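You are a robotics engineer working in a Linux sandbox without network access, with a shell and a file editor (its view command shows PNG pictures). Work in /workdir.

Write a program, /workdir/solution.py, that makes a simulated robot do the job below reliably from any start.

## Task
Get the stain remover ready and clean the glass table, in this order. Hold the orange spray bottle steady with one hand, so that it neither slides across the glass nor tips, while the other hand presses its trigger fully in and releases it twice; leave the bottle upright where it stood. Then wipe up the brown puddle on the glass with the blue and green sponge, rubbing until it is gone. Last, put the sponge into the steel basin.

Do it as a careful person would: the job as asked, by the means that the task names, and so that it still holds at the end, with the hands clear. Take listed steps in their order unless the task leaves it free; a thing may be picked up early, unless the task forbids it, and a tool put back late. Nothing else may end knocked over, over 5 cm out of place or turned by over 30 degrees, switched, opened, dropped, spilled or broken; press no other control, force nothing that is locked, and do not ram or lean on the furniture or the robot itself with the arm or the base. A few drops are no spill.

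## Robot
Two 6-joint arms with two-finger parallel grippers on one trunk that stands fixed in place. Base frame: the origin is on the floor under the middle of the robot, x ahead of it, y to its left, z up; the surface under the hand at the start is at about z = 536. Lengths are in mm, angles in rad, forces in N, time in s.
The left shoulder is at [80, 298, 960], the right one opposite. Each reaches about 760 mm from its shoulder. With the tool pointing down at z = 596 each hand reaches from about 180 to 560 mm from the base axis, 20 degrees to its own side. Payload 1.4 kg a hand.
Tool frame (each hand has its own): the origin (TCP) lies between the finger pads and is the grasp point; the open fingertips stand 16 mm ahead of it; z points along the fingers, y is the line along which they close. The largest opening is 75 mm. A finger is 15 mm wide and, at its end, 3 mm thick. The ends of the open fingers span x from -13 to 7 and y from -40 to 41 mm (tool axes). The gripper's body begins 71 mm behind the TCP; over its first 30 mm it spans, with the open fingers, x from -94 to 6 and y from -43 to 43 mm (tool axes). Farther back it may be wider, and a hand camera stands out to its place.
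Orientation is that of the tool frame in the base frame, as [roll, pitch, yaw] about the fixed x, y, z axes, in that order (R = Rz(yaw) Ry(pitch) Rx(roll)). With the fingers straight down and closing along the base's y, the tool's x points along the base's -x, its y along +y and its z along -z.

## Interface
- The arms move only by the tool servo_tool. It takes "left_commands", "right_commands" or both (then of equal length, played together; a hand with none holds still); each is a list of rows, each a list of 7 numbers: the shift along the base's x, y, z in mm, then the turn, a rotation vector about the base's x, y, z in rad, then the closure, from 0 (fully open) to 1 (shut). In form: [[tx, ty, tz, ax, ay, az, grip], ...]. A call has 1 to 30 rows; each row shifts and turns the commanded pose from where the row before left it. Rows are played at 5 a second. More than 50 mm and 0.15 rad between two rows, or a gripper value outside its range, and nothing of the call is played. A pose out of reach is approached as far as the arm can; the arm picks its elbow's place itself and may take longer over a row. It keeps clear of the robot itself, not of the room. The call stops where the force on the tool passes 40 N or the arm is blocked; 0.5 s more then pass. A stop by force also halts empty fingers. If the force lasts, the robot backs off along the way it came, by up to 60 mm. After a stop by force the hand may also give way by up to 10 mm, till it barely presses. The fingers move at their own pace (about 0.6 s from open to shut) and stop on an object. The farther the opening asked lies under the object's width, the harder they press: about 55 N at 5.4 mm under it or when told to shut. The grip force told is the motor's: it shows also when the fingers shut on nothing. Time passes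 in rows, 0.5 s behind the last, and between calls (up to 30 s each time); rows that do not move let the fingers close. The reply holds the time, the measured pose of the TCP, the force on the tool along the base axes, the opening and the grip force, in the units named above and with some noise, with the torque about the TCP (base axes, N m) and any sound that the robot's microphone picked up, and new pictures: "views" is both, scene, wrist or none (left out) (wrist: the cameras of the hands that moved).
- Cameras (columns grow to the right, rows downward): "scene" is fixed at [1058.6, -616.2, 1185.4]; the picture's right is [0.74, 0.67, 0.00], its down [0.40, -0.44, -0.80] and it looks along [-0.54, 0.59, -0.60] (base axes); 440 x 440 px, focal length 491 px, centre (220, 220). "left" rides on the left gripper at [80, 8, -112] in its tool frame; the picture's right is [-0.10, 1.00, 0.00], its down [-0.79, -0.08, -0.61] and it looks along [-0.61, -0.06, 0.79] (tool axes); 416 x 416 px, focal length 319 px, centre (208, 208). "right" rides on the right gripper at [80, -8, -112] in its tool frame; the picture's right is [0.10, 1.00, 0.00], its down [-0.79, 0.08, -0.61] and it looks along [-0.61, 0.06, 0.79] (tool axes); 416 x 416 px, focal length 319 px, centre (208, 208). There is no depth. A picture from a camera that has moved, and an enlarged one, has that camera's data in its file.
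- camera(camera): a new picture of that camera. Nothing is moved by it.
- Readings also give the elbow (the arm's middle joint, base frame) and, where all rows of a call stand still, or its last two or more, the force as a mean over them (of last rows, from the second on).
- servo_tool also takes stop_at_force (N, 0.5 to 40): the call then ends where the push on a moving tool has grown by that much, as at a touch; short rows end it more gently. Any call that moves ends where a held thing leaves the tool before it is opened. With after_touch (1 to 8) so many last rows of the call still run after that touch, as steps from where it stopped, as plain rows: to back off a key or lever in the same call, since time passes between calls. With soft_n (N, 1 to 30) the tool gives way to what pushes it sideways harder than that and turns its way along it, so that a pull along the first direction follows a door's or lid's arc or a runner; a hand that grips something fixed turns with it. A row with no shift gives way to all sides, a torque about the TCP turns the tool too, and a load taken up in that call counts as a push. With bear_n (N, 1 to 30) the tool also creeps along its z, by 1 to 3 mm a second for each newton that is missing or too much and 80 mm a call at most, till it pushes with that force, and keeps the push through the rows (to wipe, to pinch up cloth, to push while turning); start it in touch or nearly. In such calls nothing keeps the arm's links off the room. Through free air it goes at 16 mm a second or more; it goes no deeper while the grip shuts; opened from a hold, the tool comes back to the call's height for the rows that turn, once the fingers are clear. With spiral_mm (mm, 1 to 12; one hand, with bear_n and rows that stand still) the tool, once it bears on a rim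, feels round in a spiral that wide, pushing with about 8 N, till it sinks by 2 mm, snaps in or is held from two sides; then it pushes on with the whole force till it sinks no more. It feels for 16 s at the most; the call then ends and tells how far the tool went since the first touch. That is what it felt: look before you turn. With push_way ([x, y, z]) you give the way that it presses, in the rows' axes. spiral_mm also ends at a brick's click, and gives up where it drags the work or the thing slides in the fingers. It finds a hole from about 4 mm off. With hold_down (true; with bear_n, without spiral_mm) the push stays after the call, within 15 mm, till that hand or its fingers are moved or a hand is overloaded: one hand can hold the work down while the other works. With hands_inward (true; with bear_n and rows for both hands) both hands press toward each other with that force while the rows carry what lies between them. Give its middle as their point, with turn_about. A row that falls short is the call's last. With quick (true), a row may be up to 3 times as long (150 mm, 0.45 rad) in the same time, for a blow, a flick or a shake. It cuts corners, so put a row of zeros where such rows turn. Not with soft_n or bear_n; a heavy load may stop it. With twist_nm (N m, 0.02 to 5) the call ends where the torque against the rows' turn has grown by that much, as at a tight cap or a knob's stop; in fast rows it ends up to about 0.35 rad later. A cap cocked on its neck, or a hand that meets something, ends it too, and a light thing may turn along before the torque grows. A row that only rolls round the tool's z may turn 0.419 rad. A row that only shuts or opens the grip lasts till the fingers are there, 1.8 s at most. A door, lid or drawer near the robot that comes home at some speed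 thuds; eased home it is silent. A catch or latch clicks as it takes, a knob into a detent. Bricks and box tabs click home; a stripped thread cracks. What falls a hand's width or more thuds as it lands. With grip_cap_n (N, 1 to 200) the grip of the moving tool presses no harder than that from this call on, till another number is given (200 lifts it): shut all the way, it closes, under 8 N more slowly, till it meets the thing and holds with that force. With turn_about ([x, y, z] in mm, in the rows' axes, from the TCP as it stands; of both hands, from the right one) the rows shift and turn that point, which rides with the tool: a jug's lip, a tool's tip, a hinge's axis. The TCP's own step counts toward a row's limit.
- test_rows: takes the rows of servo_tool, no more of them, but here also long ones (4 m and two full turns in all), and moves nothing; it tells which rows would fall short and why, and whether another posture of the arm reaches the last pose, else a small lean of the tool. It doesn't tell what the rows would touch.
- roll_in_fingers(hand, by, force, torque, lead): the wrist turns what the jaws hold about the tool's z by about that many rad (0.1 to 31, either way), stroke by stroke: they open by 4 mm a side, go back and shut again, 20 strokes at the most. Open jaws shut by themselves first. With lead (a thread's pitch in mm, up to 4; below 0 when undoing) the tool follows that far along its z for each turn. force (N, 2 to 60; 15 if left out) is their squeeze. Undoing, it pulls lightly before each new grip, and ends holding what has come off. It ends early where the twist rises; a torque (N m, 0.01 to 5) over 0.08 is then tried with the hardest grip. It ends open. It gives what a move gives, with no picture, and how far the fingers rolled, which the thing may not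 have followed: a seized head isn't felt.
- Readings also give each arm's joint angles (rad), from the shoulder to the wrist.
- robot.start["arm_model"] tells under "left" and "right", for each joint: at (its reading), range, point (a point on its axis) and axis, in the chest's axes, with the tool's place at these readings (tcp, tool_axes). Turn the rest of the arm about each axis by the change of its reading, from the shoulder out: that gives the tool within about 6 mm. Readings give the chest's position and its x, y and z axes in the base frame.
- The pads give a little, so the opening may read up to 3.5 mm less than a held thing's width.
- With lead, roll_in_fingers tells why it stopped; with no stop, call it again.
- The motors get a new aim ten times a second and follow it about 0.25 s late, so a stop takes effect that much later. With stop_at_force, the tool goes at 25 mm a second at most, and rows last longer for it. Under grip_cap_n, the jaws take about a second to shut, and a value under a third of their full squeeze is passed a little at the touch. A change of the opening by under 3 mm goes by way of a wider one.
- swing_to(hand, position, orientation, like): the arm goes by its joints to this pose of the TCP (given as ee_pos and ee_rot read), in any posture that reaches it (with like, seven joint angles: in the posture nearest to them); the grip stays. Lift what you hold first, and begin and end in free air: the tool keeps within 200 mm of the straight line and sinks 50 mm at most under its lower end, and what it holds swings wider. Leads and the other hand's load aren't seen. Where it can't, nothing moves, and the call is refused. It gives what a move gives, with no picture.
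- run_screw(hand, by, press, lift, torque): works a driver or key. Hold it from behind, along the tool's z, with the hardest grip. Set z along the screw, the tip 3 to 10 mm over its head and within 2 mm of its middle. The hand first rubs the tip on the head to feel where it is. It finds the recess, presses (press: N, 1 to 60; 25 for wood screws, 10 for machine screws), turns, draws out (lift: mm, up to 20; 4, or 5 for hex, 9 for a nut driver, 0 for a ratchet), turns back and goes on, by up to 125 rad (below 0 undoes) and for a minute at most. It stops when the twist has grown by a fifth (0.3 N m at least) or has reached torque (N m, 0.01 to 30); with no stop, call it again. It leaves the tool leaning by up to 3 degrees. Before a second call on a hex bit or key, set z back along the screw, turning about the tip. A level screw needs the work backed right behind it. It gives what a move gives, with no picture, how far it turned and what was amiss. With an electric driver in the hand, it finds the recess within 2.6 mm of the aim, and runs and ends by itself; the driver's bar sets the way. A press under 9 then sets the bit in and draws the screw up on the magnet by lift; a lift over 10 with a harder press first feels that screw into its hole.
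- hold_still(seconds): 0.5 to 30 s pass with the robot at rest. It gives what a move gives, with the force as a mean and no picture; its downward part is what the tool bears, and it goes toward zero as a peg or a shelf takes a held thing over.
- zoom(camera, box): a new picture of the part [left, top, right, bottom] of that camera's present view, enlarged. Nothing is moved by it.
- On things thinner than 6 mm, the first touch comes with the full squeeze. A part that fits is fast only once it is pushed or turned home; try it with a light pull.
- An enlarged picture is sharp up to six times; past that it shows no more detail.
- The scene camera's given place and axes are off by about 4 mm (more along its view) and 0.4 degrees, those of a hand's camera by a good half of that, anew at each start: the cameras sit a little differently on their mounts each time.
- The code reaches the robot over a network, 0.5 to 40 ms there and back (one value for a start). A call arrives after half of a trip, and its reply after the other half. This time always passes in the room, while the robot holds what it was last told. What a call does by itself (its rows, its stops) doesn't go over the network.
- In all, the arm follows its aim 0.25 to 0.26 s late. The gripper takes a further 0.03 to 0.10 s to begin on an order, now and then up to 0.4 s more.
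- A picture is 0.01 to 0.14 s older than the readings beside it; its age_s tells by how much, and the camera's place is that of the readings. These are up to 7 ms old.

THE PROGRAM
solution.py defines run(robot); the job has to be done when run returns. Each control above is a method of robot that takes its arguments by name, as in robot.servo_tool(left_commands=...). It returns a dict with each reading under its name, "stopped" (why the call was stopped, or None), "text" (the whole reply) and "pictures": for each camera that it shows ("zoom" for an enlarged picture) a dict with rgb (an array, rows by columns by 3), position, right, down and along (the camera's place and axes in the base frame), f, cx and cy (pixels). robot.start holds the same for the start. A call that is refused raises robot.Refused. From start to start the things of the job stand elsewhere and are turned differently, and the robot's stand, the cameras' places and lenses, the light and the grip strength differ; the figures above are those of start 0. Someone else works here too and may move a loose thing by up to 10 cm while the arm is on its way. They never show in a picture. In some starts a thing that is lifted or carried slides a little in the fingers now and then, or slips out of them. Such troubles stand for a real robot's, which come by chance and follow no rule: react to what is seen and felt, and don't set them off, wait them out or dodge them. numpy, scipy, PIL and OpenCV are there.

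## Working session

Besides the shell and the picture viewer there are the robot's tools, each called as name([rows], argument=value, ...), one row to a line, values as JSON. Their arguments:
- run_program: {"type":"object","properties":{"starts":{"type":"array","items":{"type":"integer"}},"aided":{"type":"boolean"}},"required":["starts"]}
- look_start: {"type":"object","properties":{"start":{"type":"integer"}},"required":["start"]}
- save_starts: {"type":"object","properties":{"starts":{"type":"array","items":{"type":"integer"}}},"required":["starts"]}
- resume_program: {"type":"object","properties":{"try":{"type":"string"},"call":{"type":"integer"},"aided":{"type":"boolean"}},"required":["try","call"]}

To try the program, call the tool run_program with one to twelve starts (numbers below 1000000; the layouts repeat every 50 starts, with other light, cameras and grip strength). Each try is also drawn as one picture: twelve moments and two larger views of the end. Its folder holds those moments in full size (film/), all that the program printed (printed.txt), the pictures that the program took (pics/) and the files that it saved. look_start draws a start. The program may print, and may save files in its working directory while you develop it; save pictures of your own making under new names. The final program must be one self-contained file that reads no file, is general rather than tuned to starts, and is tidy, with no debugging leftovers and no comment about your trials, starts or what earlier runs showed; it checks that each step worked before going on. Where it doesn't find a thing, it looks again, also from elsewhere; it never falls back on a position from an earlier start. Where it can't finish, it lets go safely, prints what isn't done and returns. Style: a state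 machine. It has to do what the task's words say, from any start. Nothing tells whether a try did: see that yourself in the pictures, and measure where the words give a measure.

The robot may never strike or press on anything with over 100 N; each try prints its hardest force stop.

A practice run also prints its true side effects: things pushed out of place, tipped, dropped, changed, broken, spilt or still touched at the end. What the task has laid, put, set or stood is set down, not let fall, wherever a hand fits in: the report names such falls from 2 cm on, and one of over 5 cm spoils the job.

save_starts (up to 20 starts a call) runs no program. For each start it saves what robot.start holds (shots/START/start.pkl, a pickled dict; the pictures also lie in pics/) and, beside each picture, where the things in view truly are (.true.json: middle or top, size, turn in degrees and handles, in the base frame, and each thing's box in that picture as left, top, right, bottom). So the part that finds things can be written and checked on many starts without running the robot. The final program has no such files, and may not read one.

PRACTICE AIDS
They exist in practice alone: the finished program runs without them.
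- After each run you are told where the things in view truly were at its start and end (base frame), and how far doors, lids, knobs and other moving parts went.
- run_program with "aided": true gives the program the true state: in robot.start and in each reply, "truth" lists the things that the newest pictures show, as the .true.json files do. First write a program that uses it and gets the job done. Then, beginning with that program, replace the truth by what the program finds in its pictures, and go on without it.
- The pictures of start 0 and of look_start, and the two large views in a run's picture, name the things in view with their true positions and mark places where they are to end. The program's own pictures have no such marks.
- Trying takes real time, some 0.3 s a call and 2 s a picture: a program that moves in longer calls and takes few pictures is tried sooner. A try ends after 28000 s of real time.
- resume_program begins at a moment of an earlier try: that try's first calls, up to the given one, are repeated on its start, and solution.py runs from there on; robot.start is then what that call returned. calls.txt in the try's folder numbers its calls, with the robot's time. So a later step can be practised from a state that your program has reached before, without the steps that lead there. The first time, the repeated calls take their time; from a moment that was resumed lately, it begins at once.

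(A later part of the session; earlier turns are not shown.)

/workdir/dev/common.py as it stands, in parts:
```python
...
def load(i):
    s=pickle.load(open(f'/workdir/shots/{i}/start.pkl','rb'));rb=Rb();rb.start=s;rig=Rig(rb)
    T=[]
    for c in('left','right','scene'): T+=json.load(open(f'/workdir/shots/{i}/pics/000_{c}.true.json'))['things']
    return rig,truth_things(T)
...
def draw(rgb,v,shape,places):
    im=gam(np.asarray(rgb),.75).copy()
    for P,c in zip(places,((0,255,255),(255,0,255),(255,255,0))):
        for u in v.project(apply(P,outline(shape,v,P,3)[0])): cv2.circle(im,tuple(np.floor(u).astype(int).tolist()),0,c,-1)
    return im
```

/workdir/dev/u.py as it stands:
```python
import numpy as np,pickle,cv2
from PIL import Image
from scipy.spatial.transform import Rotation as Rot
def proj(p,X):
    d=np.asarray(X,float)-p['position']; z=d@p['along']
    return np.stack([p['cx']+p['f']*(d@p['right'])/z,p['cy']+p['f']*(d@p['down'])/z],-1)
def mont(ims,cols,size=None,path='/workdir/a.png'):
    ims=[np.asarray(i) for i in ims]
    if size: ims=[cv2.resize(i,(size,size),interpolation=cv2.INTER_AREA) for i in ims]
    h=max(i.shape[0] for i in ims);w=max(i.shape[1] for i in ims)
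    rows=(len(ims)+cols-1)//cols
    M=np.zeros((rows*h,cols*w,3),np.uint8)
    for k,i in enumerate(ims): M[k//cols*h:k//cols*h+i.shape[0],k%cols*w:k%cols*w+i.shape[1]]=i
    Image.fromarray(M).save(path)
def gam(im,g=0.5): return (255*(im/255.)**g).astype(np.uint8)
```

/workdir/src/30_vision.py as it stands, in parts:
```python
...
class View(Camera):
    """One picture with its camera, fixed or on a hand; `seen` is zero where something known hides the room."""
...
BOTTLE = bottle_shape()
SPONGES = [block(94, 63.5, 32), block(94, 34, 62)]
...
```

run_program(starts=[1,2,3,4,5,11], aided=true)

```text
start 1: the program ran to its end; ended at 1158 s after 735 calls; force stops 0; side effects: sponge was laid on the spill, not wiped over it; picture: runs/019_start1/film.png
truly, at the start (base frame, mm): small spray bottle middle [434.0, -18.0, 648.0], turned 135.0 degrees; small spray bottle trigger middle [456.0, -40.0, 716.0], turned to -0.0 degrees (shut 0.0, open 20.0); sponge middle [524.0, 149.0, 552.0]; steel basin middle [487.0, -317.0, 575.0], turned -162.0 degrees
truly, at the end (base frame, mm): small spray bottle middle [435.0, -39.0, 648.0], turned 117.0 degrees; small spray bottle trigger middle [449.0, -66.0, 716.0], turned to -0.0 degrees (shut 0.0, open 20.0); sponge middle [524.0, 149.0, 552.0]; steel basin middle [487.0, -317.0, 575.0], turned -162.0 degrees
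truly, parts that move: small spray bottle trigger turns from 0 (shut) to 20 (open) degrees: -0 at the start, -0 to 20 on the way, -0 at the end
318.] 0.76
     [678] fit blue-green 32 scene [519.5 150.6] 0.99
     [678] fit blue-green 62 scene [516.2 159. ] 0.55
    bottle [424.5 -30.1] err[-6.5  0.7] -0d basin [ 480. -318.] err[-7. -1.] 0d sponge [519.5 150.6] err[-4.5  1.6] -1d B[435.0, -38.0, 648.0] 119.0 0
[678] t=1055 hold
     [680] see left orange [0.86, 0.86] c0.90 d[ 4.8 -4.7  8. ] r[-2.4  1.   0.9] rel[-151.5   -1.9  180.3] sh[0. 0. 0.] tw[0. 0. 0.]
     [682] see left orange [0.96, 0.96] c0.94 d[-2.8  0.2  2.9] r[ 0.5  0.6 -1.6] rel[-74.2  -1.5 223.5] sh[-3.1  4.7 -3.7] tw[ 2.4 -1.  -0.9]
     [688] see left orange [0.97] c0.94 d[ 0.4  1.1 -0.3] r[-0.   0.1 -0.3] rel[-57.8  -1.4 222.4] sh[-3.1  4.7 -3.7] tw[ 2.4 -1.  -0.9]
     [691] see left orange [0.91] c0.94 d[-0.1 -0.7  1.6] r[ 0.3 -0.   0.2] rel[-22.3   1.  207.4] sh[-3.1  4.7 -3.7] tw[ 2.4 -1.  -0.9]
     [694] see left orange [0.92] c0.94 d[0.5 0.3 0.4] r[0.1 0.  0.1] rel[-21.9  -0.6 208.6] sh[-3.1  4.7 -3.7] tw[ 2.4 -1.  -0.9]
    bottle [424.5 -30.1] err[-6.6  0.6] 1d basin [ 480. -318.] err[-7. -1.] 0d sponge [519.5 150.6] err[-4.5  1.6] -1d B[435.0, -38.0, 648.0] 118.0 0 holder left 23.9 22.5
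[696] t=1108 reach_trigger
     [698] see right orange [0.82, 0.82] c0.71 d[2.5 7.1 2.7] r[-1.3 -2.7  2.2] rel[  63.9 -118.8  154.8] sh[0. 0. 0.] tw[0. 0. 0.]
     [700] see right orange [0.96, 0.96] c0.92 d[1.2 1.1 1.7] r[ 0.3 -0.8 -0.4] rel[ 37.8 -48.7 165.3] sh[-6.6 -4.5 -1.9] tw[ 1.3  2.7 -2.2]
     [703] see right orange [0.95] c0.92 d[ 1.  -1.8  0. ] r[ 0.  0. -0.] rel[ 28.9 -36.7 159.6] sh[-6.6 -4.5 -1.9] tw[ 1.3  2.7 -2.2]
     [706] see right orange [0.95] c0.91 d[-0.6  1.6  1. ] r[-0.3  0.   0.1] rel[ 24.4 -22.  151.8] sh[-6.6 -4.5 -1.9] tw[ 1.3  2.7 -2.2]
     [711] see right orange [0.96] c0.92 d[-0.4  0.  -0.6] r[0.  0.1 0.2] rel[ 13.6  -3.4 144.6] sh[-6.6 -4.5 -1.9] tw[ 1.3  2.7 -2.2]
     [717] see right orange [0.96] c0.92 d[ 1.  -0.4  0.9] r[-0.1 -0.1  0.2] rel[ 14.2  -3.9 142.5] sh[-6.6 -4.5 -1.9] tw[ 1.3  2.7 -2.2]
     [723] see right orange [0.95] c0.92 d[-1.4  2.1  0. ] r[ 0.1 -0.   0.1] rel[ 15.1  -2.2 145. ] sh[-6.6 -4.5 -1.9] tw[ 1.3  2.7 -2.2]
    B[435.0, -38.0, 648.0] 118.0 0
[724] t=1133 pump
     trigger 61.0 38.9 59.5 50.1 -0.0 [433.0, -40.0, 649.0]
     trigger 65.5 0.1 59.5 50.1 -0.0 [434.0, -39.0, 649.0]
    B[434.0, -39.0, 649.0] 117.0 1
Setback while working the trigger: the trigger did not go fully in
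Not done: the trigger is not pressed twice; the puddle is not gone; the sponge is not in the basin.

start 2: the program ran to its end; ended at 430 s after 341 calls; force stops 0; side effects: none; picture: runs/019_start2/film.png
truly, at the start (base frame, mm): small spray bottle middle [602.0, 59.0, 648.0], turned 176.0 degrees; small spray bottle trigger middle [633.0, 57.0, 716.0], turned to -0.0 degrees (shut 0.0, open 20.0); sponge middle [578.0, 272.0, 552.0]; steel basin middle [570.0, -215.0, 575.0], turned 32.0 degrees
truly, at the end (base frame, mm): small spray bottle middle [612.0, 58.0, 648.0], turned 174.0 degrees; small spray bottle trigger middle [642.0, 54.0, 716.0], turned to -0.0 degrees (shut 0.0, open 20.0); sponge middle [557.0, -207.0, 556.0]; steel basin middle [570.0, -215.0, 575.0], turned 32.0 degrees
truly, parts that move: small spray bottle trigger turns from 0 (shut) to 20 (open) degrees: -0 at the start, -0 to 20 on the way, -0 at the end
  5.1 -3.5] tw[ 1.8 -0.2  2.2]
     [278] see left blue-green [0.95] c0.93 d[ 0.1 -1.2 -0.4] r[ 0.1  0.  -0. ] rel[-16.8   1.2  55.1] sh[-0.3  5.1 -3.5] tw[ 1.8 -0.2  2.2]
     [280] see left blue-green [0.95] c0.92 d[-0.6  0.1 -0.5] r[-0.1 -0.1 -0.2] rel[-5.6 -0.1 22.9] sh[-0.3  5.1 -3.5] tw[ 1.8 -0.2  2.2]
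    left 38.2 7.8 shift[-0.3  5.1 -2.9] twist[ 1.3 -0.4  2.2]
[283] t=319 wipe
     [285] fit orange 224 scene [603.4  63.4] 0.90
     [285] rim [ 568. -210.] 0.71
     [286] rim [ 568. -210.] 0.71
     wipe plan 1704 covered 1.0 rows 88
    B[612.0, 58.0, 648.0] 174.0 0 left 38.1 7.2 shift[-0.3  5.1 -2.9] twist[ 1.3 -0.4  2.2]
[293] t=348 hand_over
     held sponge: believed [400.1 -35.5 598.7] true [404.0, -30.0, 594.0]
     set down at [400. -35. 552.] tip 0 gap 49
     [302] fit blue-green 32 scene [405.9 -26.2] 0.96
     [302] fit blue-green 62 scene [413.1 -36. ] 0.65
    bottle [603.4  63.4] err[-0.3  4.6] -1d basin [ 568. -210.] err[-2.  5.] 0d sponge [405.9 -26.2] err[1.9 3.8] 0d
[302] t=382 inspect
    stains 0 
[303] t=382 pick
     [305] see right blue-green [0.93, 0.92] c0.86 d[-6.3  7.  -2.5] r[ 1.1  0.4 -1.1] rel[-17.   -8.3 141.8] sh[0. 0. 0.] tw[0. 0. 0.]
     [307] see right blue-green [0.94, 0.94] c0.88 d[-0.7  1.9  0.9] r[0.7 0.1 0.2] rel[-5.6 -0.7 69.8] sh[ 5.8 -4.6  2.8] tw[-1.1 -0.4  1.1]
     [313] see right blue-green [0.94] c0.89 d[-0.1 -0.2  0.9] r[-0.   0.1 -0.1] rel[-2.9  1.6 56. ] sh[ 5.8 -4.6  2.8] tw[-1.1 -0.4  1.1]
     [319] see right blue-green [0.94] c0.87 d[ 0.8 -2.4  0.4] r[ 0.   0.  -0.1] rel[-4.1  0.6 18.9] sh[ 5.8 -4.6  2.8] tw[-1.1 -0.4  1.1]
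     [324] see right blue-green [0.95] c0.90 d[-0.4 -0.3 -0.3] r[-0.1  0.1 -0. ] rel[-4.3  0.  21.1] sh[ 5.8 -4.6  2.8] tw[-1.1 -0.4  1.1]
    right 38.5 8.7 shift[ 5.8 -4.6  0.8] twist[-1.7 -0.7  1.1]
[327] t=411 stow
     [330] fit orange 224 scene [603.6  63.5] 0.85
     [330] rim [ 568. -210.] 0.71
     [331] rim [ 570. -212.] 0.72
     held sponge: believed [ 572.2 -212.2  682. ] true [562.0, -209.0, 676.0]
     set down at [ 563.9 -210.7  566.4] tip 15 gap 33
    bottle [603.6  63.5] err[-0.2  4.6] -1d basin [ 570. -212.] err[0. 3.] 0d sponge [ 568. -210.] err[11. -3.] 0d
[337] t=428 verify
     [339] fit orange 224 scene [603.5  63.5] 0.89
     [339] rim [ 568. -210.] 0.71
     [340] rim [ 570. -208.] 0.71
    bottle [603.5  63.5] err[-0.3  4.6] -1d basin [ 570. -208.] err[0. 7.] 0d sponge [ 568. -210.] err[11. -3.] 0d B[612.0, 58.0, 648.0] 174.0 0
The job is done.

start 3: the program ran to its end; ended at 273 s after 173 calls; force stops 0; side effects: none; picture: runs/019_start3/film.png
truly, at the start (base frame, mm): small spray bottle middle [479.0, -30.0, 648.0], turned 169.0 degrees; small spray bottle trigger middle [509.0, -36.0, 716.0], turned to -0.0 degrees (shut 0.0, open 20.0); sponge middle [553.0, 191.0, 552.0]; steel basin middle [530.0, -336.0, 575.0], turned -67.0 degrees
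truly, at the end (base frame, mm): small spray bottle middle [487.0, -29.0, 648.0], turned 170.0 degrees; small spray bottle trigger middle [517.0, -35.0, 716.0], turned to -0.0 degrees (shut 0.0, open 20.0); sponge middle [532.0, -330.0, 556.0]; steel basin middle [530.0, -336.0, 575.0], turned -67.0 degrees
truly, parts that move: small spray bottle trigger turns from 0 (shut) to 20 (open) degrees: -0 at the start, -0 to 20 on the way, -0 at the end
-0.1 -0.1 -0.2] rel[ 6.2 -3.1 22.6] sh[-1.4  4.1 -7.2] tw[-0.8  1.4  0.9]
     [117] see left blue-green [0.96] c0.92 d[-0.3  0.1 -0. ] r[ 0.   0.1 -0.1] rel[ 5.8 -0.6 21.7] sh[-1.4  4.1 -7.2] tw[-0.8  1.4  0.9]
    left 38.1 7.4 shift[-1.4  4.1 -6.9] twist[-0.6  2.3  0.9]
[120] t=153 wipe
     [122] fit orange 224 scene [474.2 -27. ] 0.90
     [122] rim [ 526. -340.] 0.83
     [123] rim [ 524. -338.] 0.76
     wipe plan 1743 covered 1.0 rows 88
    B[487.0, -29.0, 648.0] 170.0 0 left 38.1 7.0 shift[-1.4  4.1 -6.9] twist[-0.6  2.3  0.9]
[130] t=182 hand_over
     held sponge: believed [ 399.5 -133.9  598.5] true [406.0, -128.0, 591.0]
     set down at [ 400. -135.  552.] tip 0 gap 97
     [140] fit blue-green 32 scene [792.7 139.4] 0.27
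     [140] fit blue-green 62 scene [819.4 128.9] 0.29
     [141] fit blue-green 32 scene [752.2 258. ] 0.56
     [141] fit blue-green 62 scene [757.1 238.9] 0.31
     [142] fit blue-green 32 scene [ 409.6 -130.8] 0.74
     [142] fit blue-green 62 scene [ 410.1 -162.7] 0.46
    bottle [474.2 -27. ] err[-4.6  0.6] -1d basin [ 524. -338.] err[-6. -2.] 0d sponge [ 409.6 -130.8] err[-2.4  0.2] -1d
[142] t=228 inspect
    stains 0 
[143] t=228 pick
     [145] see right blue-green [0.91, 0.9] c0.82 d[ 8.9 10.4  4.5] r[ 1.9 -2.1 -2.6] rel[ 19.1   7.4 133.6] sh[0. 0. 0.] tw[0. 0. 0.]
     [147] see right blue-green [0.91, 0.91] c0.83 d[0.2 1.5 0.7] r[ 1.4 -0.7  0.1] rel[-0.3 -5.1 71.3] sh[-5.2 -7.4 -4.2] tw[-1.9  2.1  2.6]
     [153] see right blue-green [0.89] c0.81 d[ 0.1 -1.2  0.4] r[ 0.4 -0.  -0.1] rel[ 4.9 -2.4 54.9] sh[-5.2 -7.4 -4.2] tw[-1.9  2.1  2.6]
     [156] see right blue-green [0.85] c0.75 d[-1.  -0.2 -0.3] r[-0.  -0.1 -0.1] rel[ 4.4 -0.4 21.6] sh[-5.2 -7.4 -4.2] tw[-1.9  2.1  2.6]
    right 38.6 9.1 shift[-5.2 -7.4 -5.1] twist[-3.6  3.   2.6]
[159] t=254 stow
     [162] fit orange 224 scene [474.2 -27.1] 0.90
     [162] rim [ 526. -338.] 0.82
     [163] rim [ 526. -336.] 0.78
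     held sponge: believed [ 520.8 -340.1  678.5] true [526.0, -331.0, 674.0]
     set down at [ 519.9 -337.7  566.4] tip 15 gap 34
    bottle [474.2 -27.1] err[-4.7  0.5] -1d basin [ 526. -336.] err[-4.  0.] 0d sponge [ 524. -338.] err[-8. -8.] 1d
[169] t=272 verify
     [171] fit orange 224 scene [474.2 -27.1] 0.90
     [171] rim [ 526. -340.] 0.86
     [172] rim [ 524. -336.] 0.77
    bottle [474.2 -27.1] err[-4.6  0.5] -1d basin [ 524. -336.] err[-6.  0.] 0d sponge [ 524. -338.] err[-8. -8.] 1d B[487.0, -29.0, 648.0] 170.0 0
The job is done.

start 4: the program ran to its end; ended at 309 s after 221 calls; force stops 0; side effects: none; picture: runs/019_start4/film.png
truly, at the start (base frame, mm): small spray bottle middle [534.0, -51.0, 648.0], turned 15.0 degrees; small spray bottle trigger middle [505.0, -59.0, 716.0], turned to -0.0 degrees (shut 0.0, open 20.0); sponge middle [492.0, 289.0, 552.0]; steel basin middle [508.0, -353.0, 575.0], turned -135.0 degrees
truly, at the end (base frame, mm): small spray bottle middle [537.0, -54.0, 648.0], turned 15.0 degrees; small spray bottle trigger middle [507.0, -61.0, 716.0], turned to -0.0 degrees (shut 0.0, open 20.0); sponge middle [514.0, -351.0, 556.0]; steel basin middle [508.0, -353.0, 575.0], turned -135.0 degrees
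truly, parts that move: small spray bottle trigger turns from 0 (shut) to 20 (open) degrees: -0 at the start, -0 to 20 on the way, -0 at the end
2 d[ 1.2  1.1 -0.1] r[-0.  -0.2  0.1] rel[-6.   0.3 21.1] sh[ 0.9 -1.1 -5.7] tw[ 1.  -1.1 -2.6]
     [162] see right blue-green [0.92] c0.84 d[-0.7  0.4 -0.4] r[ 0. -0. -0.] rel[-2.8 -0.1 21.5] sh[ 0.9 -1.1 -5.7] tw[ 1.  -1.1 -2.6]
     [168] see right blue-green [0.91] c0.83 d[ 1.6 -0.6  0.7] r[ 0.  -0.1 -0.2] rel[-0.2 -0.9 22.8] sh[ 0.9 -1.1 -5.7] tw[ 1.  -1.1 -2.6]
    left 74.8 0.1 shift[0. 0. 0.] twist[0. 0. 0.]
Setback while picking up the sponge: the right hand stays 4 mm off its grasp
[171] t=255 survey
     [173] fit orange 224 scene [543.4 -56.1] 0.94
     [174] rim [ 508. -354.] 0.76
     [175] rim [ 508. -354.] 0.70
     [177] fit blue-green 32 scene [379.3 -21.9] 0.87
     [177] fit blue-green 62 scene [383.8 -42.4] 0.51
    bottle [543.4 -56.1] err[-1.7 -4.2] 0d basin [ 508. -354.] err[ 0. -1.] 0d sponge [379.3 -21.9] err[ 0.3 -5.9] 1d B[537.0, -54.0, 648.0] 15.0 0
[177] t=255 pick
     [179] see right blue-green [0.91, 0.91] c0.82 d[-5.1  1.  -1.5] r[-2.8  1.9  2.4] rel[-69.5  -1.2 123.2] sh[0. 0. 0.] tw[0. 0. 0.]
     [181] see right blue-green [0.92, 0.92] c0.84 d[-0.7  0.5 -1.1] r[-0.3  0.1  0. ] rel[-23.4  -1.7  71.6] sh[-1.  -5.1 -2.4] tw[ 2.8 -1.9 -2.4]
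     [186] see right blue-green [0.91] c0.83 d[ 0.4 -0.8  0. ] r[ 0.1 -0.  -0.1] rel[-17.1   1.3  55.8] sh[-1.  -5.1 -2.4] tw[ 2.8 -1.9 -2.4]
     [192] see right blue-green [0.93] c0.85 d[-0.6  0.3 -0.3] r[ 0.1 -0.3 -0. ] rel[-4.8 -1.4 23.6] sh[-1.  -5.1 -2.4] tw[ 2.8 -1.9 -2.4]
     [198] see right blue-green [0.93] c0.86 d[-0.7  0.1 -0.4] r[0.1 0.  0. ] rel[-3.8 -0.1 23.3] sh[-1.  -5.1 -2.4] tw[ 2.8 -1.9 -2.4]
     [204] see right blue-green [0.93] c0.86 d[ 1.1 -1.1 -0.2] r[-0.   0.1 -0.2] rel[-4.   0.7 21.1] sh[-1.  -5.1 -2.4] tw[ 2.8 -1.9 -2.4]
    right 38.2 8.4 shift[-1.  -5.1 -0.5] twist[ 2.9 -1.8 -2.4]
[207] t=289 stow
     [210] fit orange 224 scene [543.5 -56. ] 0.94
     [210] rim [ 508. -356.] 0.79
     [211] rim [ 508. -358.] 0.75
     held sponge: believed [ 510.4 -354.7  673.3] true [512.0, -351.0, 673.0]
     set down at [ 509.4 -354.2  558.9] tip 5 gap 28
    bottle [543.5 -56. ] err[-1.5 -4.1] -0d basin [ 508. -358.] err[ 0. -5.] 0d sponge [ 508. -354.] err[-6. -3.] -0d
[217] t=308 verify
     [219] fit orange 224 scene [543.5 -56. ] 0.94
     [219] rim [ 508. -354.] 0.77
     [220] rim [ 508. -354.] 0.71
    bottle [543.5 -56. ] err[-1.5 -4.2] -0d basin [ 508. -354.] err[ 0. -1.] 0d sponge [ 508. -354.] err[-6. -3.] -0d B[537.0, -54.0, 648.0] 15.0 0
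The job is done.

start 5: the program ran to its end; ended at 398 s after 283 calls; force stops 0; side effects: none; picture: runs/019_start5/film.png
truly, at the start (base frame, mm): small spray bottle middle [508.0, -33.0, 648.0], turned -51.0 degrees; small spray bottle trigger middle [489.0, -9.0, 716.0], turned to -0.0 degrees (shut 0.0, open 20.0); sponge middle [537.0, 186.0, 552.0]; steel basin middle [678.0, -243.0, 575.0], turned 69.0 degrees
truly, at the end (base frame, mm): small spray bottle middle [509.0, -42.0, 648.0], turned -51.0 degrees; small spray bottle trigger middle [490.0, -18.0, 716.0], turned to -0.0 degrees (shut 0.0, open 20.0); sponge middle [666.0, -229.0, 556.0]; steel basin middle [678.0, -243.0, 575.0], turned 69.0 degrees
truly, parts that move: small spray bottle trigger turns from 0 (shut) to 20 (open) degrees: -0 at the start, -0 to 20 on the way, -0 at the end
.3 -6.1] tw[ 1.2  1.3 -0.2]
     [217] see left blue-green [0.98] c0.96 d[-0.5  0.4 -0.9] r[ 0. -0.  0.] rel[ 6.5  1.5 22.4] sh[ 2.7  8.3 -6.1] tw[ 1.2  1.3 -0.2]
    left 37.9 7.1 shift[ 2.7  8.3 -5.9] twist[ 1.3  1.7 -0.2]
[220] t=292 wipe
     [222] fit orange 224 scene [518.9 -40.2] 0.86
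     [222] rim [ 682. -234.] 0.88
     [223] rim [ 682. -234.] 0.83
     wipe plan 1555 covered 1.0 rows 88
    B[509.0, -42.0, 648.0] -51.0 0 left 38.2 7.7 shift[ 2.7  8.3 -5.9] twist[ 1.3  1.7 -0.2]
[230] t=320 hand_over
     held sponge: believed [425.7  38.  595.3] true [428.0, 41.0, 589.0]
     set down at [425.  40. 552.] tip 0 gap 205
     [239] fit blue-green 32 scene [433.5  51.4] 0.96
     [239] fit blue-green 62 scene [443.   62.6] 0.63
    bottle [518.9 -40.2] err[4.7 8.2] -0d basin [ 682. -234.] err[4. 9.] 0d sponge [433.5  51.4] err[5.5 9.4] -0d
[239] t=341 inspect
    stains 0 
[240] t=341 pick
     [242] see right blue-green [0.94, 0.94] c0.89 d[-6.4 13.1  9.2] r[ 2.  -1.4  1.3] rel[ 72.8  16.  109.7] sh[0. 0. 0.] tw[0. 0. 0.]
     [244] see right blue-green [0.95, 0.95] c0.89 d[-0.4 -0.9 -0.1] r[ 0.5 -0.4 -0.2] rel[31.2  2.7 72. ] sh[ 9.4 -8.2 -8.7] tw[-2.   1.4 -1.3]
     [250] see right blue-green [0.95] c0.90 d[ 0.8 -0.1  0.6] r[-0.3 -0.   0. ] rel[21.5  7.1 53.7] sh[ 9.4 -8.2 -8.7] tw[-2.   1.4 -1.3]
     [256] see right blue-green [0.93] c0.90 d[ 0.9  1.6 -0.4] r[ 0.1 -0.   0.1] rel[ 5.   1.4 28.9] sh[ 9.4 -8.2 -8.7] tw[-2.   1.4 -1.3]
     [262] see right blue-green [0.94] c0.91 d[-1.   3.4 -0.8] r[ 0.   0.  -0.3] rel[ 3.8  0.2 29.7] sh[ 9.4 -8.2 -8.7] tw[-2.   1.4 -1.3]
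     [265] see right blue-green [0.94] c0.90 d[-0.2  0.5  0.1] r[-0.1  0.1 -0. ] rel[ 5.9  0.  28.3] sh[ 9.4 -8.2 -8.7] tw[-2.   1.4 -1.3]
    right 37.7 6.6 shift[ 9.4 -8.2 -8. ] twist[-2.1  1.7 -1.3]
[268] t=371 stow
     [272] fit orange 224 scene [518.9 -40.2] 0.86
     [272] rim [ 682. -236.] 0.88
     [273] rim [ 682. -234.] 0.83
     held sponge: believed [ 666.3 -234.1  675.4] true [658.0, -229.0, 671.0]
     set down at [ 667.3 -235.6  562.7] tip 10 gap 19
    bottle [518.9 -40.2] err[4.7 8.2] -0d basin [ 682. -234.] err[4. 9.] 0d sponge [ 670.1 -235.3] err[ 4.1 -6.3] -2d
[279] t=397 verify
     [281] fit orange 224 scene [518.9 -40.2] 0.86
     [281] rim [ 682. -236.] 0.90
     [282] rim [ 682. -234.] 0.83
    bottle [518.9 -40.2] err[4.7 8.2] -0d basin [ 682. -234.] err[4. 9.] 0d sponge [ 670.1 -235.3] err[ 4.1 -6.3] -2d B[509.0, -42.0, 648.0] -51.0 0
The job is done.

start 11: the program ran to its end; ended at 896 s after 698 calls; force stops 0; side effects: none; picture: runs/019_start11/film.png
truly, at the start (base frame, mm): small spray bottle middle [489.0, 36.0, 648.0], turned -26.0 degrees; small spray bottle trigger middle [462.0, 49.0, 716.0], turned to -0.0 degrees (shut 0.0, open 20.0); sponge middle [404.0, 296.0, 552.0]; steel basin middle [525.0, -327.0, 575.0], turned -136.0 degrees
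truly, at the end (base frame, mm): small spray bottle middle [485.0, 44.0, 648.0], turned -25.0 degrees; small spray bottle trigger middle [457.0, 56.0, 716.0], turned to -0.0 degrees (shut 0.0, open 20.0); sponge middle [525.0, -314.0, 556.0]; steel basin middle [525.0, -327.0, 575.0], turned -136.0 degrees
truly, parts that move: small spray bottle trigger turns from 0 (shut) to 20 (open) degrees: -0 at the start, -0 to 20 on the way, -0 at the end
-86.8 599.1] true [373.0, -84.0, 593.0]
     set down at [375. -85. 552.] tip 0 gap 92
     [645] fit blue-green 32 scene [757.2 537.6] 0.39
     [645] fit blue-green 62 scene [734.8 499.3] 0.46
     [646] fit blue-green 32 scene [758.6 540.4] 0.39
     [646] fit blue-green 62 scene [809.9 570.8] 0.44
     [647] fit blue-green 32 scene [368.5 -51.9] 0.97
     [647] fit blue-green 62 scene [373.6 -66.3] 0.58
    bottle [477.5  53.9] err[-15.   13.4] -7d basin [ 516. -324.] err[-9.  3.] 0d sponge [368.5 -51.9] err[-6.5  8.1] 0d
[647] t=836 inspect
     lookout for 947 points
     [650] see left orange [0.9, 0.91] c0.84 d[  3.3 -11.8  12.5] r[-0.7 -1.7  2.5] rel[ 166.  -131.4  290.5] sh[0. 0. 0.] tw[0. 0. 0.]
    stains 0 
[651] t=842 pick
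     [653] see right blue-green [0.96, 0.96] c0.92 d[ 7.5 11.2  6.9] r[ 1.9 -1.8  0.5] rel[-47.5  -5.7 130.6] sh[0. 0. 0.] tw[0. 0. 0.]
     [655] see right blue-green [0.97, 0.97] c0.94 d[-1.3  0.1  2.5] r[-0.1 -0.3  0. ] rel[-17.6  -2.5  65. ] sh[-4.2 -6.9 -4.7] tw[-1.9  1.8 -0.5]
     [660] see right blue-green [0.97] c0.94 d[0.  0.9 1.2] r[-0.  -0.2  0.1] rel[-11.2  -1.1  54.9] sh[-4.2 -6.9 -4.7] tw[-1.9  1.8 -0.5]
     [666] see right blue-green [0.97] c0.94 d[-0.1 -1.9 -0.5] r[ 0.2 -0.3 -0.2] rel[-1.5  1.1 23.6] sh[-4.2 -6.9 -4.7] tw[-1.9  1.8 -0.5]
     [672] see right blue-green [0.97] c0.94 d[-2.2  2.4 -0.8] r[-0.  -0.   0.2] rel[-5.1 -1.3 21.2] sh[-4.2 -6.9 -4.7] tw[-1.9  1.8 -0.5]
     [678] see right blue-green [0.97] c0.93 d[-0.5  0.1 -0.2] r[0.1 0.1 0.1] rel[-6.4  0.9 21.4] sh[-4.2 -6.9 -4.7] tw[-1.9  1.8 -0.5]
    right 38.3 8.6 shift[-4.2 -6.9 -6.8] twist[-2.   2.5 -0.5]
[681] t=875 stow
     [684] fit orange 224 scene [ 223.3 -340.4] 0.45
     [685] fit orange 224 scene [487.   50.5] 0.74
     [685] rim [ 518. -324.] 0.72
     [686] rim [ 518. -324.] 0.69
     held sponge: believed [ 514.5 -326.1  671.5] true [521.0, -317.0, 669.0]
     set down at [ 514.6 -323.9  559.3] tip 5 gap 30
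    bottle [487.   50.5] err[-5.5 10. ] -179d basin [ 518. -324.] err[-7.  3.] 0d sponge [ 516. -324.] err[ -9. -10.] 0d
[692] t=892 verify
     [694] fit orange 224 scene [ 223.3 -340.3] 0.44
     [695] fit orange 224 scene [ 215.5 -299.8] 0.41
     [696] fit orange 224 scene [469.7 -12. ] 0.23
     [696] rim [ 518. -324.] 0.68
     [697] rim [ 518. -324.] 0.68
    bottle [487.   50.5] err[-5.5 10. ] -179d basin [ 518. -324.] err[-7.  3.] 0d sponge [ 516. -324.] err[ -9. -10.] 0d B[485.0, 44.0, 648.0] -25.0 0
The job is done.
```

```bash
cd /workdir; for k in 1 2 3 4 5 11; do echo "== $k"; grep -E "Setback|trigger [0-9]|holder|! |lookout|stains" runs/019_start$k/printed.txt | sed -E 's/.*(B\[.*holder.*)/\1/' | cut -c1-130 | head -42; done
```

```text
== 1
B[434.0, -18.0, 648.0] 135.0 0 holder right 24.3 22.0
     trigger 45.3 41.7 62.3 50.0 20.0 [432.0, -18.0, 649.0]
     trigger 67.4 0.4 62.3 50.0 -0.0 [432.0, -16.0, 650.0]
   ! call 66 stopped in row 6 (left hand): the held thing left the tool; the commanded pose is now the measured one
     trigger 29.8 1.4 62.3 50.0 -0.0 [436.0, -19.0, 651.0]
     trigger 68.5 0.0 62.3 50.0 -0.0 [440.0, -23.0, 650.0]
Setback while working the trigger: the trigger did not go fully in
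B[447.0, -28.0, 648.0] 134.0 0 holder left 24.1 22.8
     trigger 58.0 43.0 61.2 49.5 3.5 [444.0, -29.0, 649.0]
     trigger 67.2 0.1 61.2 49.5 -0.0 [445.0, -29.0, 649.0]
Setback while working the trigger: the trigger did not go fully in
B[445.0, -29.0, 648.0] 133.0 0 holder left 23.8 22.5
     trigger 55.6 38.0 61.2 49.5 6.5 [443.0, -31.0, 649.0]
     trigger 67.0 0.1 61.2 49.5 -0.0 [444.0, -31.0, 649.0]
Setback while working the trigger: the trigger did not go fully in
B[444.0, -31.0, 648.0] 132.0 0 holder right 23.9 22.7
Setback while reaching for the trigger: the left arm has no free route
B[444.0, -31.0, 648.0] 132.0 0 holder left 24.0 23.6
     trigger 55.3 38.6 57.6 48.6 0.9 [442.0, -33.0, 649.0]
     trigger 63.6 0.0 57.6 48.6 -0.0 [444.0, -31.0, 648.0]
Setback while working the trigger: the trigger did not go fully in
B[444.0, -31.0, 648.0] 131.0 0 holder left 24.1 22.7
     trigger 56.8 43.0 61.2 49.5 4.5 [441.0, -33.0, 649.0]
     trigger 66.8 0.0 61.2 49.5 -0.0 [441.0, -33.0, 649.0]
Setback while working the trigger: the trigger did not go fully in
B[440.0, -33.0, 648.0] 130.0 0 holder left 23.6 21.8
     trigger 64.8 39.8 60.1 50.9 -0.0 [437.0, -35.0, 649.0]
     trigger 66.2 0.3 60.1 50.9 -0.0 [438.0, -34.0, 648.0]
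Setback while working the trigger: the trigger did not go fully in
B[438.0, -34.0, 648.0] 129.0 0 holder left 23.9 22.6
   ! call 481 stopped in row 3 (right hand): the held thing left the tool; the commanded pose is now the measured one
     trigger 54.2 36.1 57.6 49.2 -0.0 [432.0, -36.0, 649.0]
     trigger 63.7 0.8 57.6 49.2 -0.0 [435.0, -34.0, 649.0]
Setback while working the trigger: the trigger did not go fully in
B[438.0, -35.0, 648.0] 124.0 0 holder left 23.9 22.4
     trigger 54.3 38.6 59.9 50.4 6.0 [436.0, -36.0, 649.0]
     trigger 65.9 0.1 59.9 50.4 -0.0 [437.0, -35.0, 649.0]
Setback while working the trigger: the trigger did not go fully in
B[438.0, -35.0, 648.0] 122.0 0 holder left 24.0 23.3
     trigger 56.9 37.3 59.5 50.1 2.7 [436.0, -37.0, 649.0]
     trigger 65.0 0.0 59.5 50.1 -0.0 [436.0, -37.0, 649.0]
Setback while working the trigger: the trigger did not go fully in
== 2
Setback while taking hold of the bottle: the right hand stays 4 mm off its grasp
B[602.0, 59.0, 648.0] 176.0 0 holder right 23.9 23.6
Setback while reaching for the trigger: the left hand stays 5 mm off its grasp
B[602.0, 58.0, 649.0] 175.0 0 holder right 23.7 23.8
     trigger 48.7 39.5 62.9 54.5 20.0 [606.0, 57.0, 649.0]
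     trigger 69.6 0.1 62.9 54.5 -0.0 [606.0, 57.0, 649.0]
     trigger 47.8 36.4 62.9 54.5 20.0 [609.0, 56.0, 650.0]
     trigger 69.1 0.0 62.9 54.5 -0.0 [607.0, 57.0, 649.0]
Setback while working the trigger: the trigger did not go fully in
B[609.0, 58.0, 648.0] 174.0 0 holder right 75.1 0.0
Setback while taking hold of the bottle: the left hand stays 4 mm off its grasp
B[609.0, 58.0, 648.0] 174.0 0 holder left 24.0 23.3
     trigger 53.7 40.2 64.9 54.2 20.0 [611.0, 58.0, 649.0]
     trigger 71.3 0.2 64.9 54.2 -0.0 [611.0, 59.0, 649.0]
    stains 6816 [374.6 124.  536. ]
    stains 0 
== 3
B[479.0, -30.0, 648.0] 169.0 0 holder right 24.1 25.2
     trigger 47.7 42.3 62.0 52.4 20.0 [481.0, -30.0, 649.0]
     trigger 68.4 0.1 62.0 52.4 -0.0 [481.0, -29.0, 649.0]
     trigger 46.8 44.4 62.0 52.4 20.0 [482.0, -29.0, 650.0]
     trigger 68.2 0.2 62.0 52.4 -0.0 [482.0, -29.0, 650.0]
    stains 6952 [372.2 124.7 536. ]
Setback while picking up the sponge: the sponge is not in the left hand
    stains 6972 [372.1 124.6 536. ]
    stains 0 
== 4
B[534.0, -51.0, 648.0] 15.0 0 holder right 23.9 25.8
     trigger 52.2 38.6 63.0 52.8 20.0 [534.0, -51.0, 648.0]
     trigger 69.3 0.2 63.0 52.8 -0.0 [535.0, -52.0, 648.0]
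     trigger 51.0 39.5 63.0 52.8 20.0 [535.0, -53.0, 649.0]
     trigger 68.6 0.1 63.0 52.8 -0.0 [537.0, -53.0, 648.0]
    stains 6536 [372.9 112.8 536. ]
     lookout for 238 points
    stains 0 
Setback while picking up the sponge: the right hand stays 4 mm off its grasp
== 5
B[508.0, -33.0, 648.0] -51.0 0 holder left 23.8 25.6
Setback while reaching for the trigger: the right hand stays 4 mm off its grasp
B[503.0, -40.0, 648.0] -51.0 0 holder right 24.0 27.4
     trigger 52.0 43.3 63.0 52.8 20.0 [503.0, -41.0, 649.0]
     trigger 69.4 0.1 63.0 52.8 -0.0 [506.0, -43.0, 648.0]
     trigger 49.1 41.8 63.0 52.8 20.0 [505.0, -41.0, 649.0]
     trigger 68.8 0.1 63.0 52.8 -0.0 [509.0, -43.0, 648.0]
    stains 6808 [414.4 164.3 536. ]
Setback while picking up the sponge: the left hand stays 9 mm off its grasp
     lookout for 107 points
    stains 6220 [414.2 164.  536. ]
    stains 0 
== 11
     lookout for 80 points
B[490.0, 36.0, 648.0] -26.0 0 holder right 23.8 23.7
     trigger 55.4 40.6 63.8 53.6 20.0 [489.0, 37.0, 648.0]
     trigger 69.4 0.1 63.8 53.6 -0.0 [488.0, 36.0, 648.0]
Setback while working the trigger: the trigger did not go fully in
     lookout for 82 points
B[484.0, 44.0, 648.0] -25.0 0 holder left 23.9 24.0
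     trigger 46.2 45.6 61.4 49.8 20.0 [482.0, 45.0, 649.0]
     trigger 67.2 0.0 61.4 49.8 -0.0 [482.0, 43.0, 649.0]
     trigger 44.1 40.8 61.4 49.8 20.0 [482.0, 45.0, 648.0]
     trigger 67.8 0.5 61.4 49.8 -0.0 [484.0, 43.0, 649.0]
     lookout for 80 points
     lookout for 18 points
     lookout for 3644 points
    stains 7864 [372.4 132.3 536. ]
Setback while picking up the sponge: the left hand stays 16 mm off its grasp
     lookout for 79 points
     lookout for 953 points
    stains 7792 [371.  133.8 536. ]
Setback while picking up the sponge: the left hand stays 20 mm off its grasp
     lookout for 79 points
     lookout for 922 points
    stains 7996 [372.2 131.5 536. ]
Setback while picking up the sponge: the left hand stays 18 mm off its grasp
     lookout for 78 points
     lookout for 924 points
    stains 7888 [371.7 129.7 536. ]
Setback while picking up the sponge: the left hand stays 18 mm off its grasp
     lookout for 77 points
     lookout for 924 points
    stains 7732 [370.8 130.1 536. ]
Setback while picking up the sponge: the left hand stays 21 mm off its grasp
     lookout for 77 points
     lookout for 924 points
    stains 7456 [369.3 128.9 536. ]
Setback while picking up the sponge: the left hand stays 244 mm off its grasp
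     lookout for 77 points
     lookout for 947 points
    stains 7580 [370.  129.2 536. ]
Setback while picking up the sponge: the left hand stays 5 mm off its grasp
     lookout for 77 points
     lookout for 947 points
```

```bash
cd /workdir; grep -vE "fit |rim " runs/019_start1/printed.txt | sed -E 's/ sh\[.*//' | cut -c1-150 | head -75
```

```text
[0] t=0 survey
    bottle [421.5 -11.3] err[-6.6  0.8] -0d basin [ 480. -318.] err[-7. -1.] 0d sponge [519.4 150.6] err[-4.6  1.6] -1d B[434.0, -18.0, 648.0] 135.0 0
[8] t=4 hold
     [10] see right orange [0.75, 0.74] c0.69 d[4.  7.3 2.2] r[ 1.  -1.4  3.9] rel[  1.5  -6.  328.8]
     [12] see right orange [0.88, 0.88] c0.85 d[1.7 0.3 1.6] r[-0.7 -0.3  0.1] rel[ 16.2  -0.4 268.3]
     [14] see right orange [0.87] c0.81 d[-0.9  0.3 -0.5] r[-0.5 -0.3  0.1] rel[ 14.4  -0.2 253.9]
     [20] see right orange [0.89] c0.84 d[ 1.9 -1.7 -1.1] r[0.1 0.3 0. ] rel[  4.1   1.1 215.4]
     [26] see right orange [0.91] c0.85 d[ 0.4 -0.3  0.2] r[-0.1 -0.2 -0.1] rel[  6.1   0.4 217.1]
     [28] see right orange [0.92] c0.86 d[-0.4  1.7  0.2] r[ 0.1 -0.2  0.2] rel[  6.8  -0.6 214.2]
    bottle [421.5 -11.3] err[-6.6  0.8] -0d basin [ 480. -318.] err[-7. -1.] 0d sponge [519.4 150.6] err[-4.6  1.6] -1d B[434.0, -18.0, 648.0] 135.0 0
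[30] t=47 reach_trigger
     [32] see left orange [0.87, 0.87] c0.82 d[ 8.4 -2.8  3.5] r[-0.2  1.1  2.7] rel[-29.9  60.7 190.3]
     [34] see left orange [0.82, 0.82] c0.78 d[-1.   0.6  2.6] r[-0.3  0.1 -0.6] rel[ -2.5  51.  183.8]
     [40] see left orange [0.75] c0.75 d[-0.3 -0.3 -0.8] r[-0.2  0.   0.2] rel[  2.7  38.9 182.9]
     [46] see left orange [0.69] c0.74 d[-0.5  0.2 -0.7] r[-0.2  0.2 -0.1] rel[  7.5  23.6 172.4]
     [48] see left orange [0.68] c0.74 d[ 0.  -0.6 -0.6] r[-0.4 -0.2 -0.1] rel[ 13.1   7.5 161.4]
     [54] see left orange [0.65] c0.71 d[0.3 0.1 0.3] r[ 0.  -0.  -0.1] rel[ 16.2   7.7 162.9]
     [60] see left orange [0.69] c0.73 d[ 0.7  1.3 -0.2] r[-0.   0.1  0. ] rel[ 15.6   7.2 162.6]
    B[433.0, -18.0, 648.0] 135.0 0
[61] t=74 pump
     trigger 45.3 41.7 62.3 50.0 20.0 [432.0, -18.0, 649.0]
     trigger 67.4 0.4 62.3 50.0 -0.0 [432.0, -16.0, 650.0]
    B[432.0, -16.0, 650.0] 135.0 2
[65] t=78 pump
   ! call 66 stopped in row 6 (left hand): the held thing left the tool; the commanded pose is now the measured one
     trigger 29.8 1.4 62.3 50.0 -0.0 [436.0, -19.0, 651.0]
     trigger 68.5 0.0 62.3 50.0 -0.0 [440.0, -23.0, 650.0]
    B[440.0, -23.0, 650.0] 134.0 3
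Setback while working the trigger: the trigger did not go fully in
[76] t=98 survey
    bottle [434.6 -21. ] err[-6.6  1.1] -0d basin [ 480. -318.] err[-7. -1.] 0d sponge [519.5 150.6] err[-4.5  1.6] -1d B[447.0, -28.0, 648.0] 134.0 0
[82] t=98 hold
     [84] see left orange [0.84, 0.83] c0.83 d[  2.5 -11.4   3.8] r[-1.5  1.2  2.2] rel[-15.1  -1.6 339.3]
     [86] see left orange [0.85, 0.85] c0.81 d[0.9 2.  1.5] r[-1.5 -0.9  0.5] rel[ 13.9  -0.3 270.2]
     [92] see left orange [0.87] c0.80 d[ 0.6 -0.7 -1. ] r[ 0.4  0.2 -0.1] rel[  6.9   1.  259.4]
     [97] see left orange [0.93] c0.88 d[-1.6 -2.1  0.6] r[ 0.5  0.1 -0.4] rel[ 15.    2.2 215.3]
     [103] see left orange [0.9] c0.83 d[ 0.8  2.1 -0.6] r[0.3 0.3 0.2] rel[ 17.1  -1.  218. ]
     [109] see left orange [0.92] c0.87 d[0.  0.5 0.6] r[0.3 0.2 0.1] rel[ 15.1  -1.1 214.7]
    bottle [434.6 -21. ] err[-6.6  1.1] -0d basin [ 480. -318.] err[-7. -1.] 0d sponge [519.5 150.6] err[-4.5  1.6] -1d B[447.0, -28.0, 648.0] 134.0 0
[111] t=158 reach_trigger
     [113] see right orange [0.81, 0.81] c0.67 d[1.2 6.2 2.1] r[-0.6 -3.3  1.5] rel[  45.5 -120.8  136.2]
     [115] see right orange [0.96, 0.96] c0.92 d[1.9 1.5 2.6] r[-0.3 -0.3  0.2] rel[ 28.9 -51.2 152.1]
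     [118] see right orange [0.96] c0.93 d[-0.3  0.1  1. ] r[ 0.1 -0.1 -0.2] rel[ 24.4 -35.7 150.7]
     [124] see right orange [0.96] c0.92 d[-0.1  0.2  0.4] r[-0.1 -0.  -0. ] rel[ 16.6 -21.9 145.6]
     [129] see right orange [0.94] c0.92 d[ 0.9 -1.   0.5] r[-0.2  0.   0.2] rel[  9.3  -1.3 140.1]
     [135] see right orange [0.93] c0.93 d[-0.9  0.9 -0.3] r[ 0.2 -0.1  0.2] rel[ 11.1   2.4 142.7]
     [141] see right orange [0.93] c0.93 d[-0.1  0.4 -0.1] r[0.  0.1 0.2] rel[ 11.4   1.9 142.8]
    B[447.0, -28.0, 648.0] 134.0 0
[142] t=185 pump
     trigger 58.0 43.0 61.2 49.5 3.5 [444.0, -29.0, 649.0]
     trigger 67.2 0.1 61.2 49.5 -0.0 [445.0, -29.0, 649.0]
    B[445.0, -29.0, 649.0] 133.0 0
Setback while working the trigger: the trigger did not go fully in
[153] t=207 survey
    bottle [432.8 -22.3] err[-6.5  0.6] 0d basin [ 480. -318.] err[-7. -1.] 0d sponge [519.5 150.6] err[-4.5  1.6] -0d B[445.0, -29.0, 648.0] 133.0 0
[159] t=207 hold
     [161] see left orange [0.88, 0.87] c0.91 d[ 6.2 -7.4  7. ] r[-2.3  1.4 -0.4] rel[-157.3   -2.4  206.2]
     [163] see left orange [0.94, 0.93] c0.95 d[-2.8  1.1  2.4] r[-0.6  0.3 -0.1] rel[-68.5   1.1 231.8]
     [167] see left orange [0.93] c0.93 d[-0.1  0.1  0.8] r[-0.2 -0.2 -0.2] rel[-56.2  -0.  228.5]
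     [173] see left orange [0.96] c0.94 d[-0.7  0.  -0.5] r[-0.2 -0.3 -0. ] rel[-20.5   2.1 210.6]
     [177] see left orange [0.92] c0.93 d[-1.8 -2.  -0.2] r[-0.  -0.4  0.8] rel[-20.7   3.1 209.6]
     [183] see left orange [0.96] c0.94 d[1.9 1.6 0.8] r[-0.2 -0.2  0.3] rel[-21.4  -0.7 207.9]
    bottle [432.8 -22.3] err[-6.5  0.6] 0d basin [ 480. -318.] err[-7. -1.] 0d sponge [519.5 150.6] err[-4.5  1.6] -0d B[445.0, -29.0, 648.0] 133.0 0 
[185] t=265 reach_trigger
     [187] see right orange [0.8, 0.8] c0.67 d[1.8 6.5 2.1] r[-0.7 -3.2  1.3] rel[  46.1 -119.2  136.3]
     [189] see right orange [0.96, 0.96] c0.93 d[1.4 0.6 2.1] r[-0.2 -0.4  0.5] rel[ 30.2 -50.  153.4]
     [194] see right orange [0.96] c0.92 d[0.  0.1 0.4] r[ 0.2 -0.1 -0.3] rel[ 24.1 -36.1 151.5]
     [200] see right orange [0.95] c0.92 d[-0.3  1.1  0.9] r[-0.3  0.1 -0.1] rel[ 18.7 -19.8 145.2]
     [206] see right orange [0.95] c0.92 d[-0.4 -0.1 -0.1] r[-0.3  0.1  0.5] rel[  9.2  -0.7 139.9]
     [212] see right orange [0.94] c0.93 d[ 1.8 -1.5  0.6] r[ 0.  -0.1  0. ] rel[  9.7   1.2 141.2]
     [214] see right orange [0.95] c0.93 d[ 0.3 -0.3  0.1] r[ 0.1 -0.1  0. ] rel[  9.4  -0.5 141.2]
    B[445.0, -29.0, 648.0] 133.0 0
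[215] t=291 pump
     trigger 55.6 38.0 61.2 49.5 6.5 [443.0, -31.0, 649.0]
     trigger 67.0 0.1 61.2 49.5 -0.0 [444.0, -31.0, 649.0]
```

View /workdir/runs/019_start1/film.png

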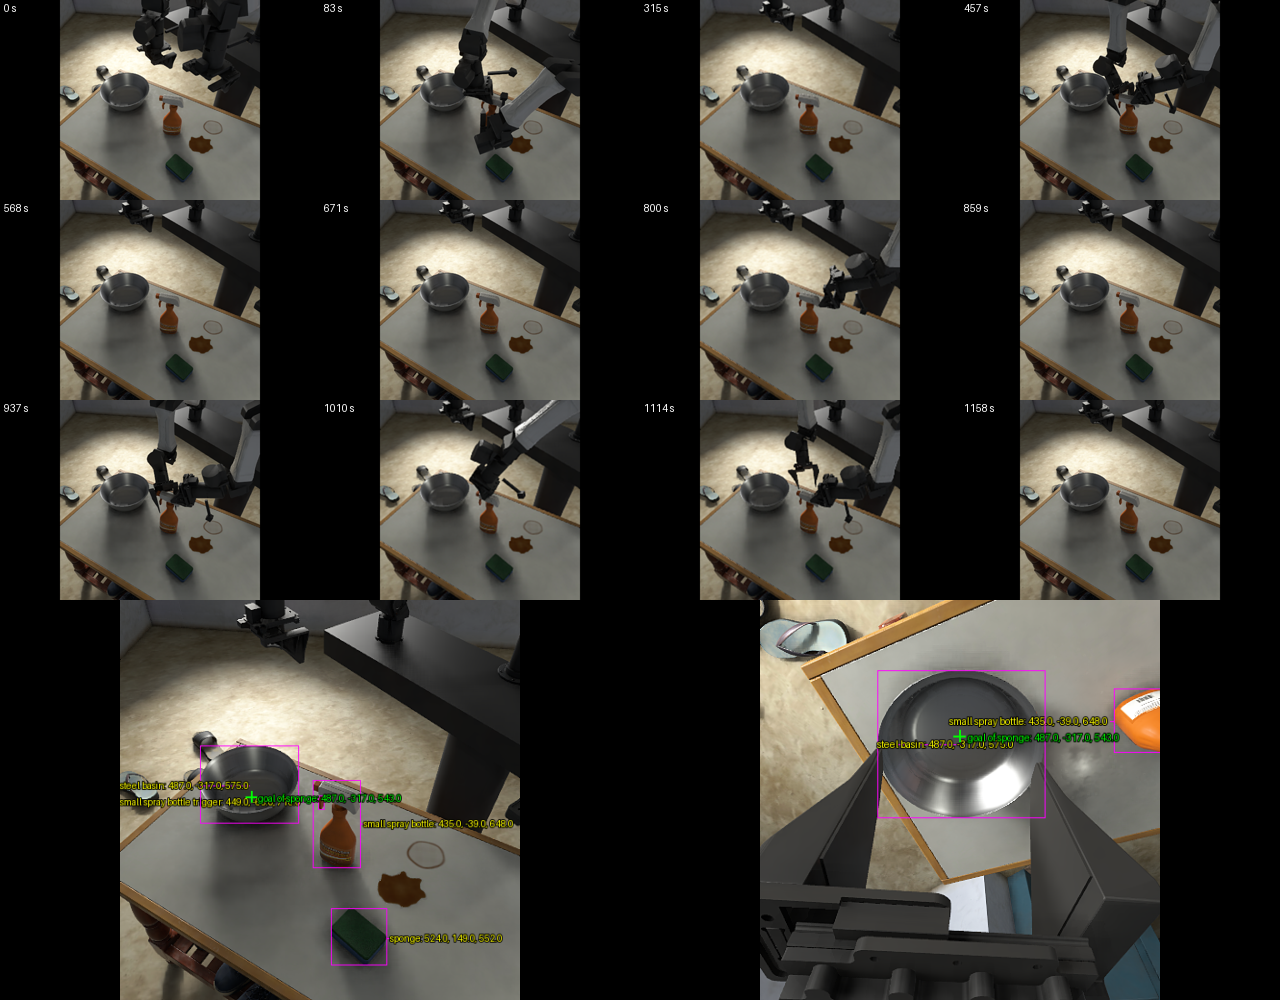

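```bash
cd /workdir/dev; cat > tsee.py <<'E'
from common import *
import sys
def seeview(path):
    d=pickle.load(open(path,'rb'));P=d['place']
    v=View(dict(rgb=d['colour'],position=P[:3,3],right=P[:3,0],down=P[:3,1],along=P[:3,2],f=d['focal'],cx=d['centre'][0],cy=d['centre'][1]));v.seen=d['seen'].astype(np.float32)
    return d,v
if __name__=='__main__':
    ims=[]
    for a in sys.argv[1:]:
        r,n=a.split(':');d,v=seeview(f'/workdir/runs/{r}/see_{int(n):03d}.pkl')
        im=draw(d['colour'],v,BOTTLE if d['tint']=='orange' else SPONGES[0],[d['fit']]);ims.append(im)
    mont(ims,3)
E
python3 tsee.py 019_start1:32 019_start1:40 019_start1:60 019_start1:115 019_start1:124 019_start1:141
```

```text
(no output)
```

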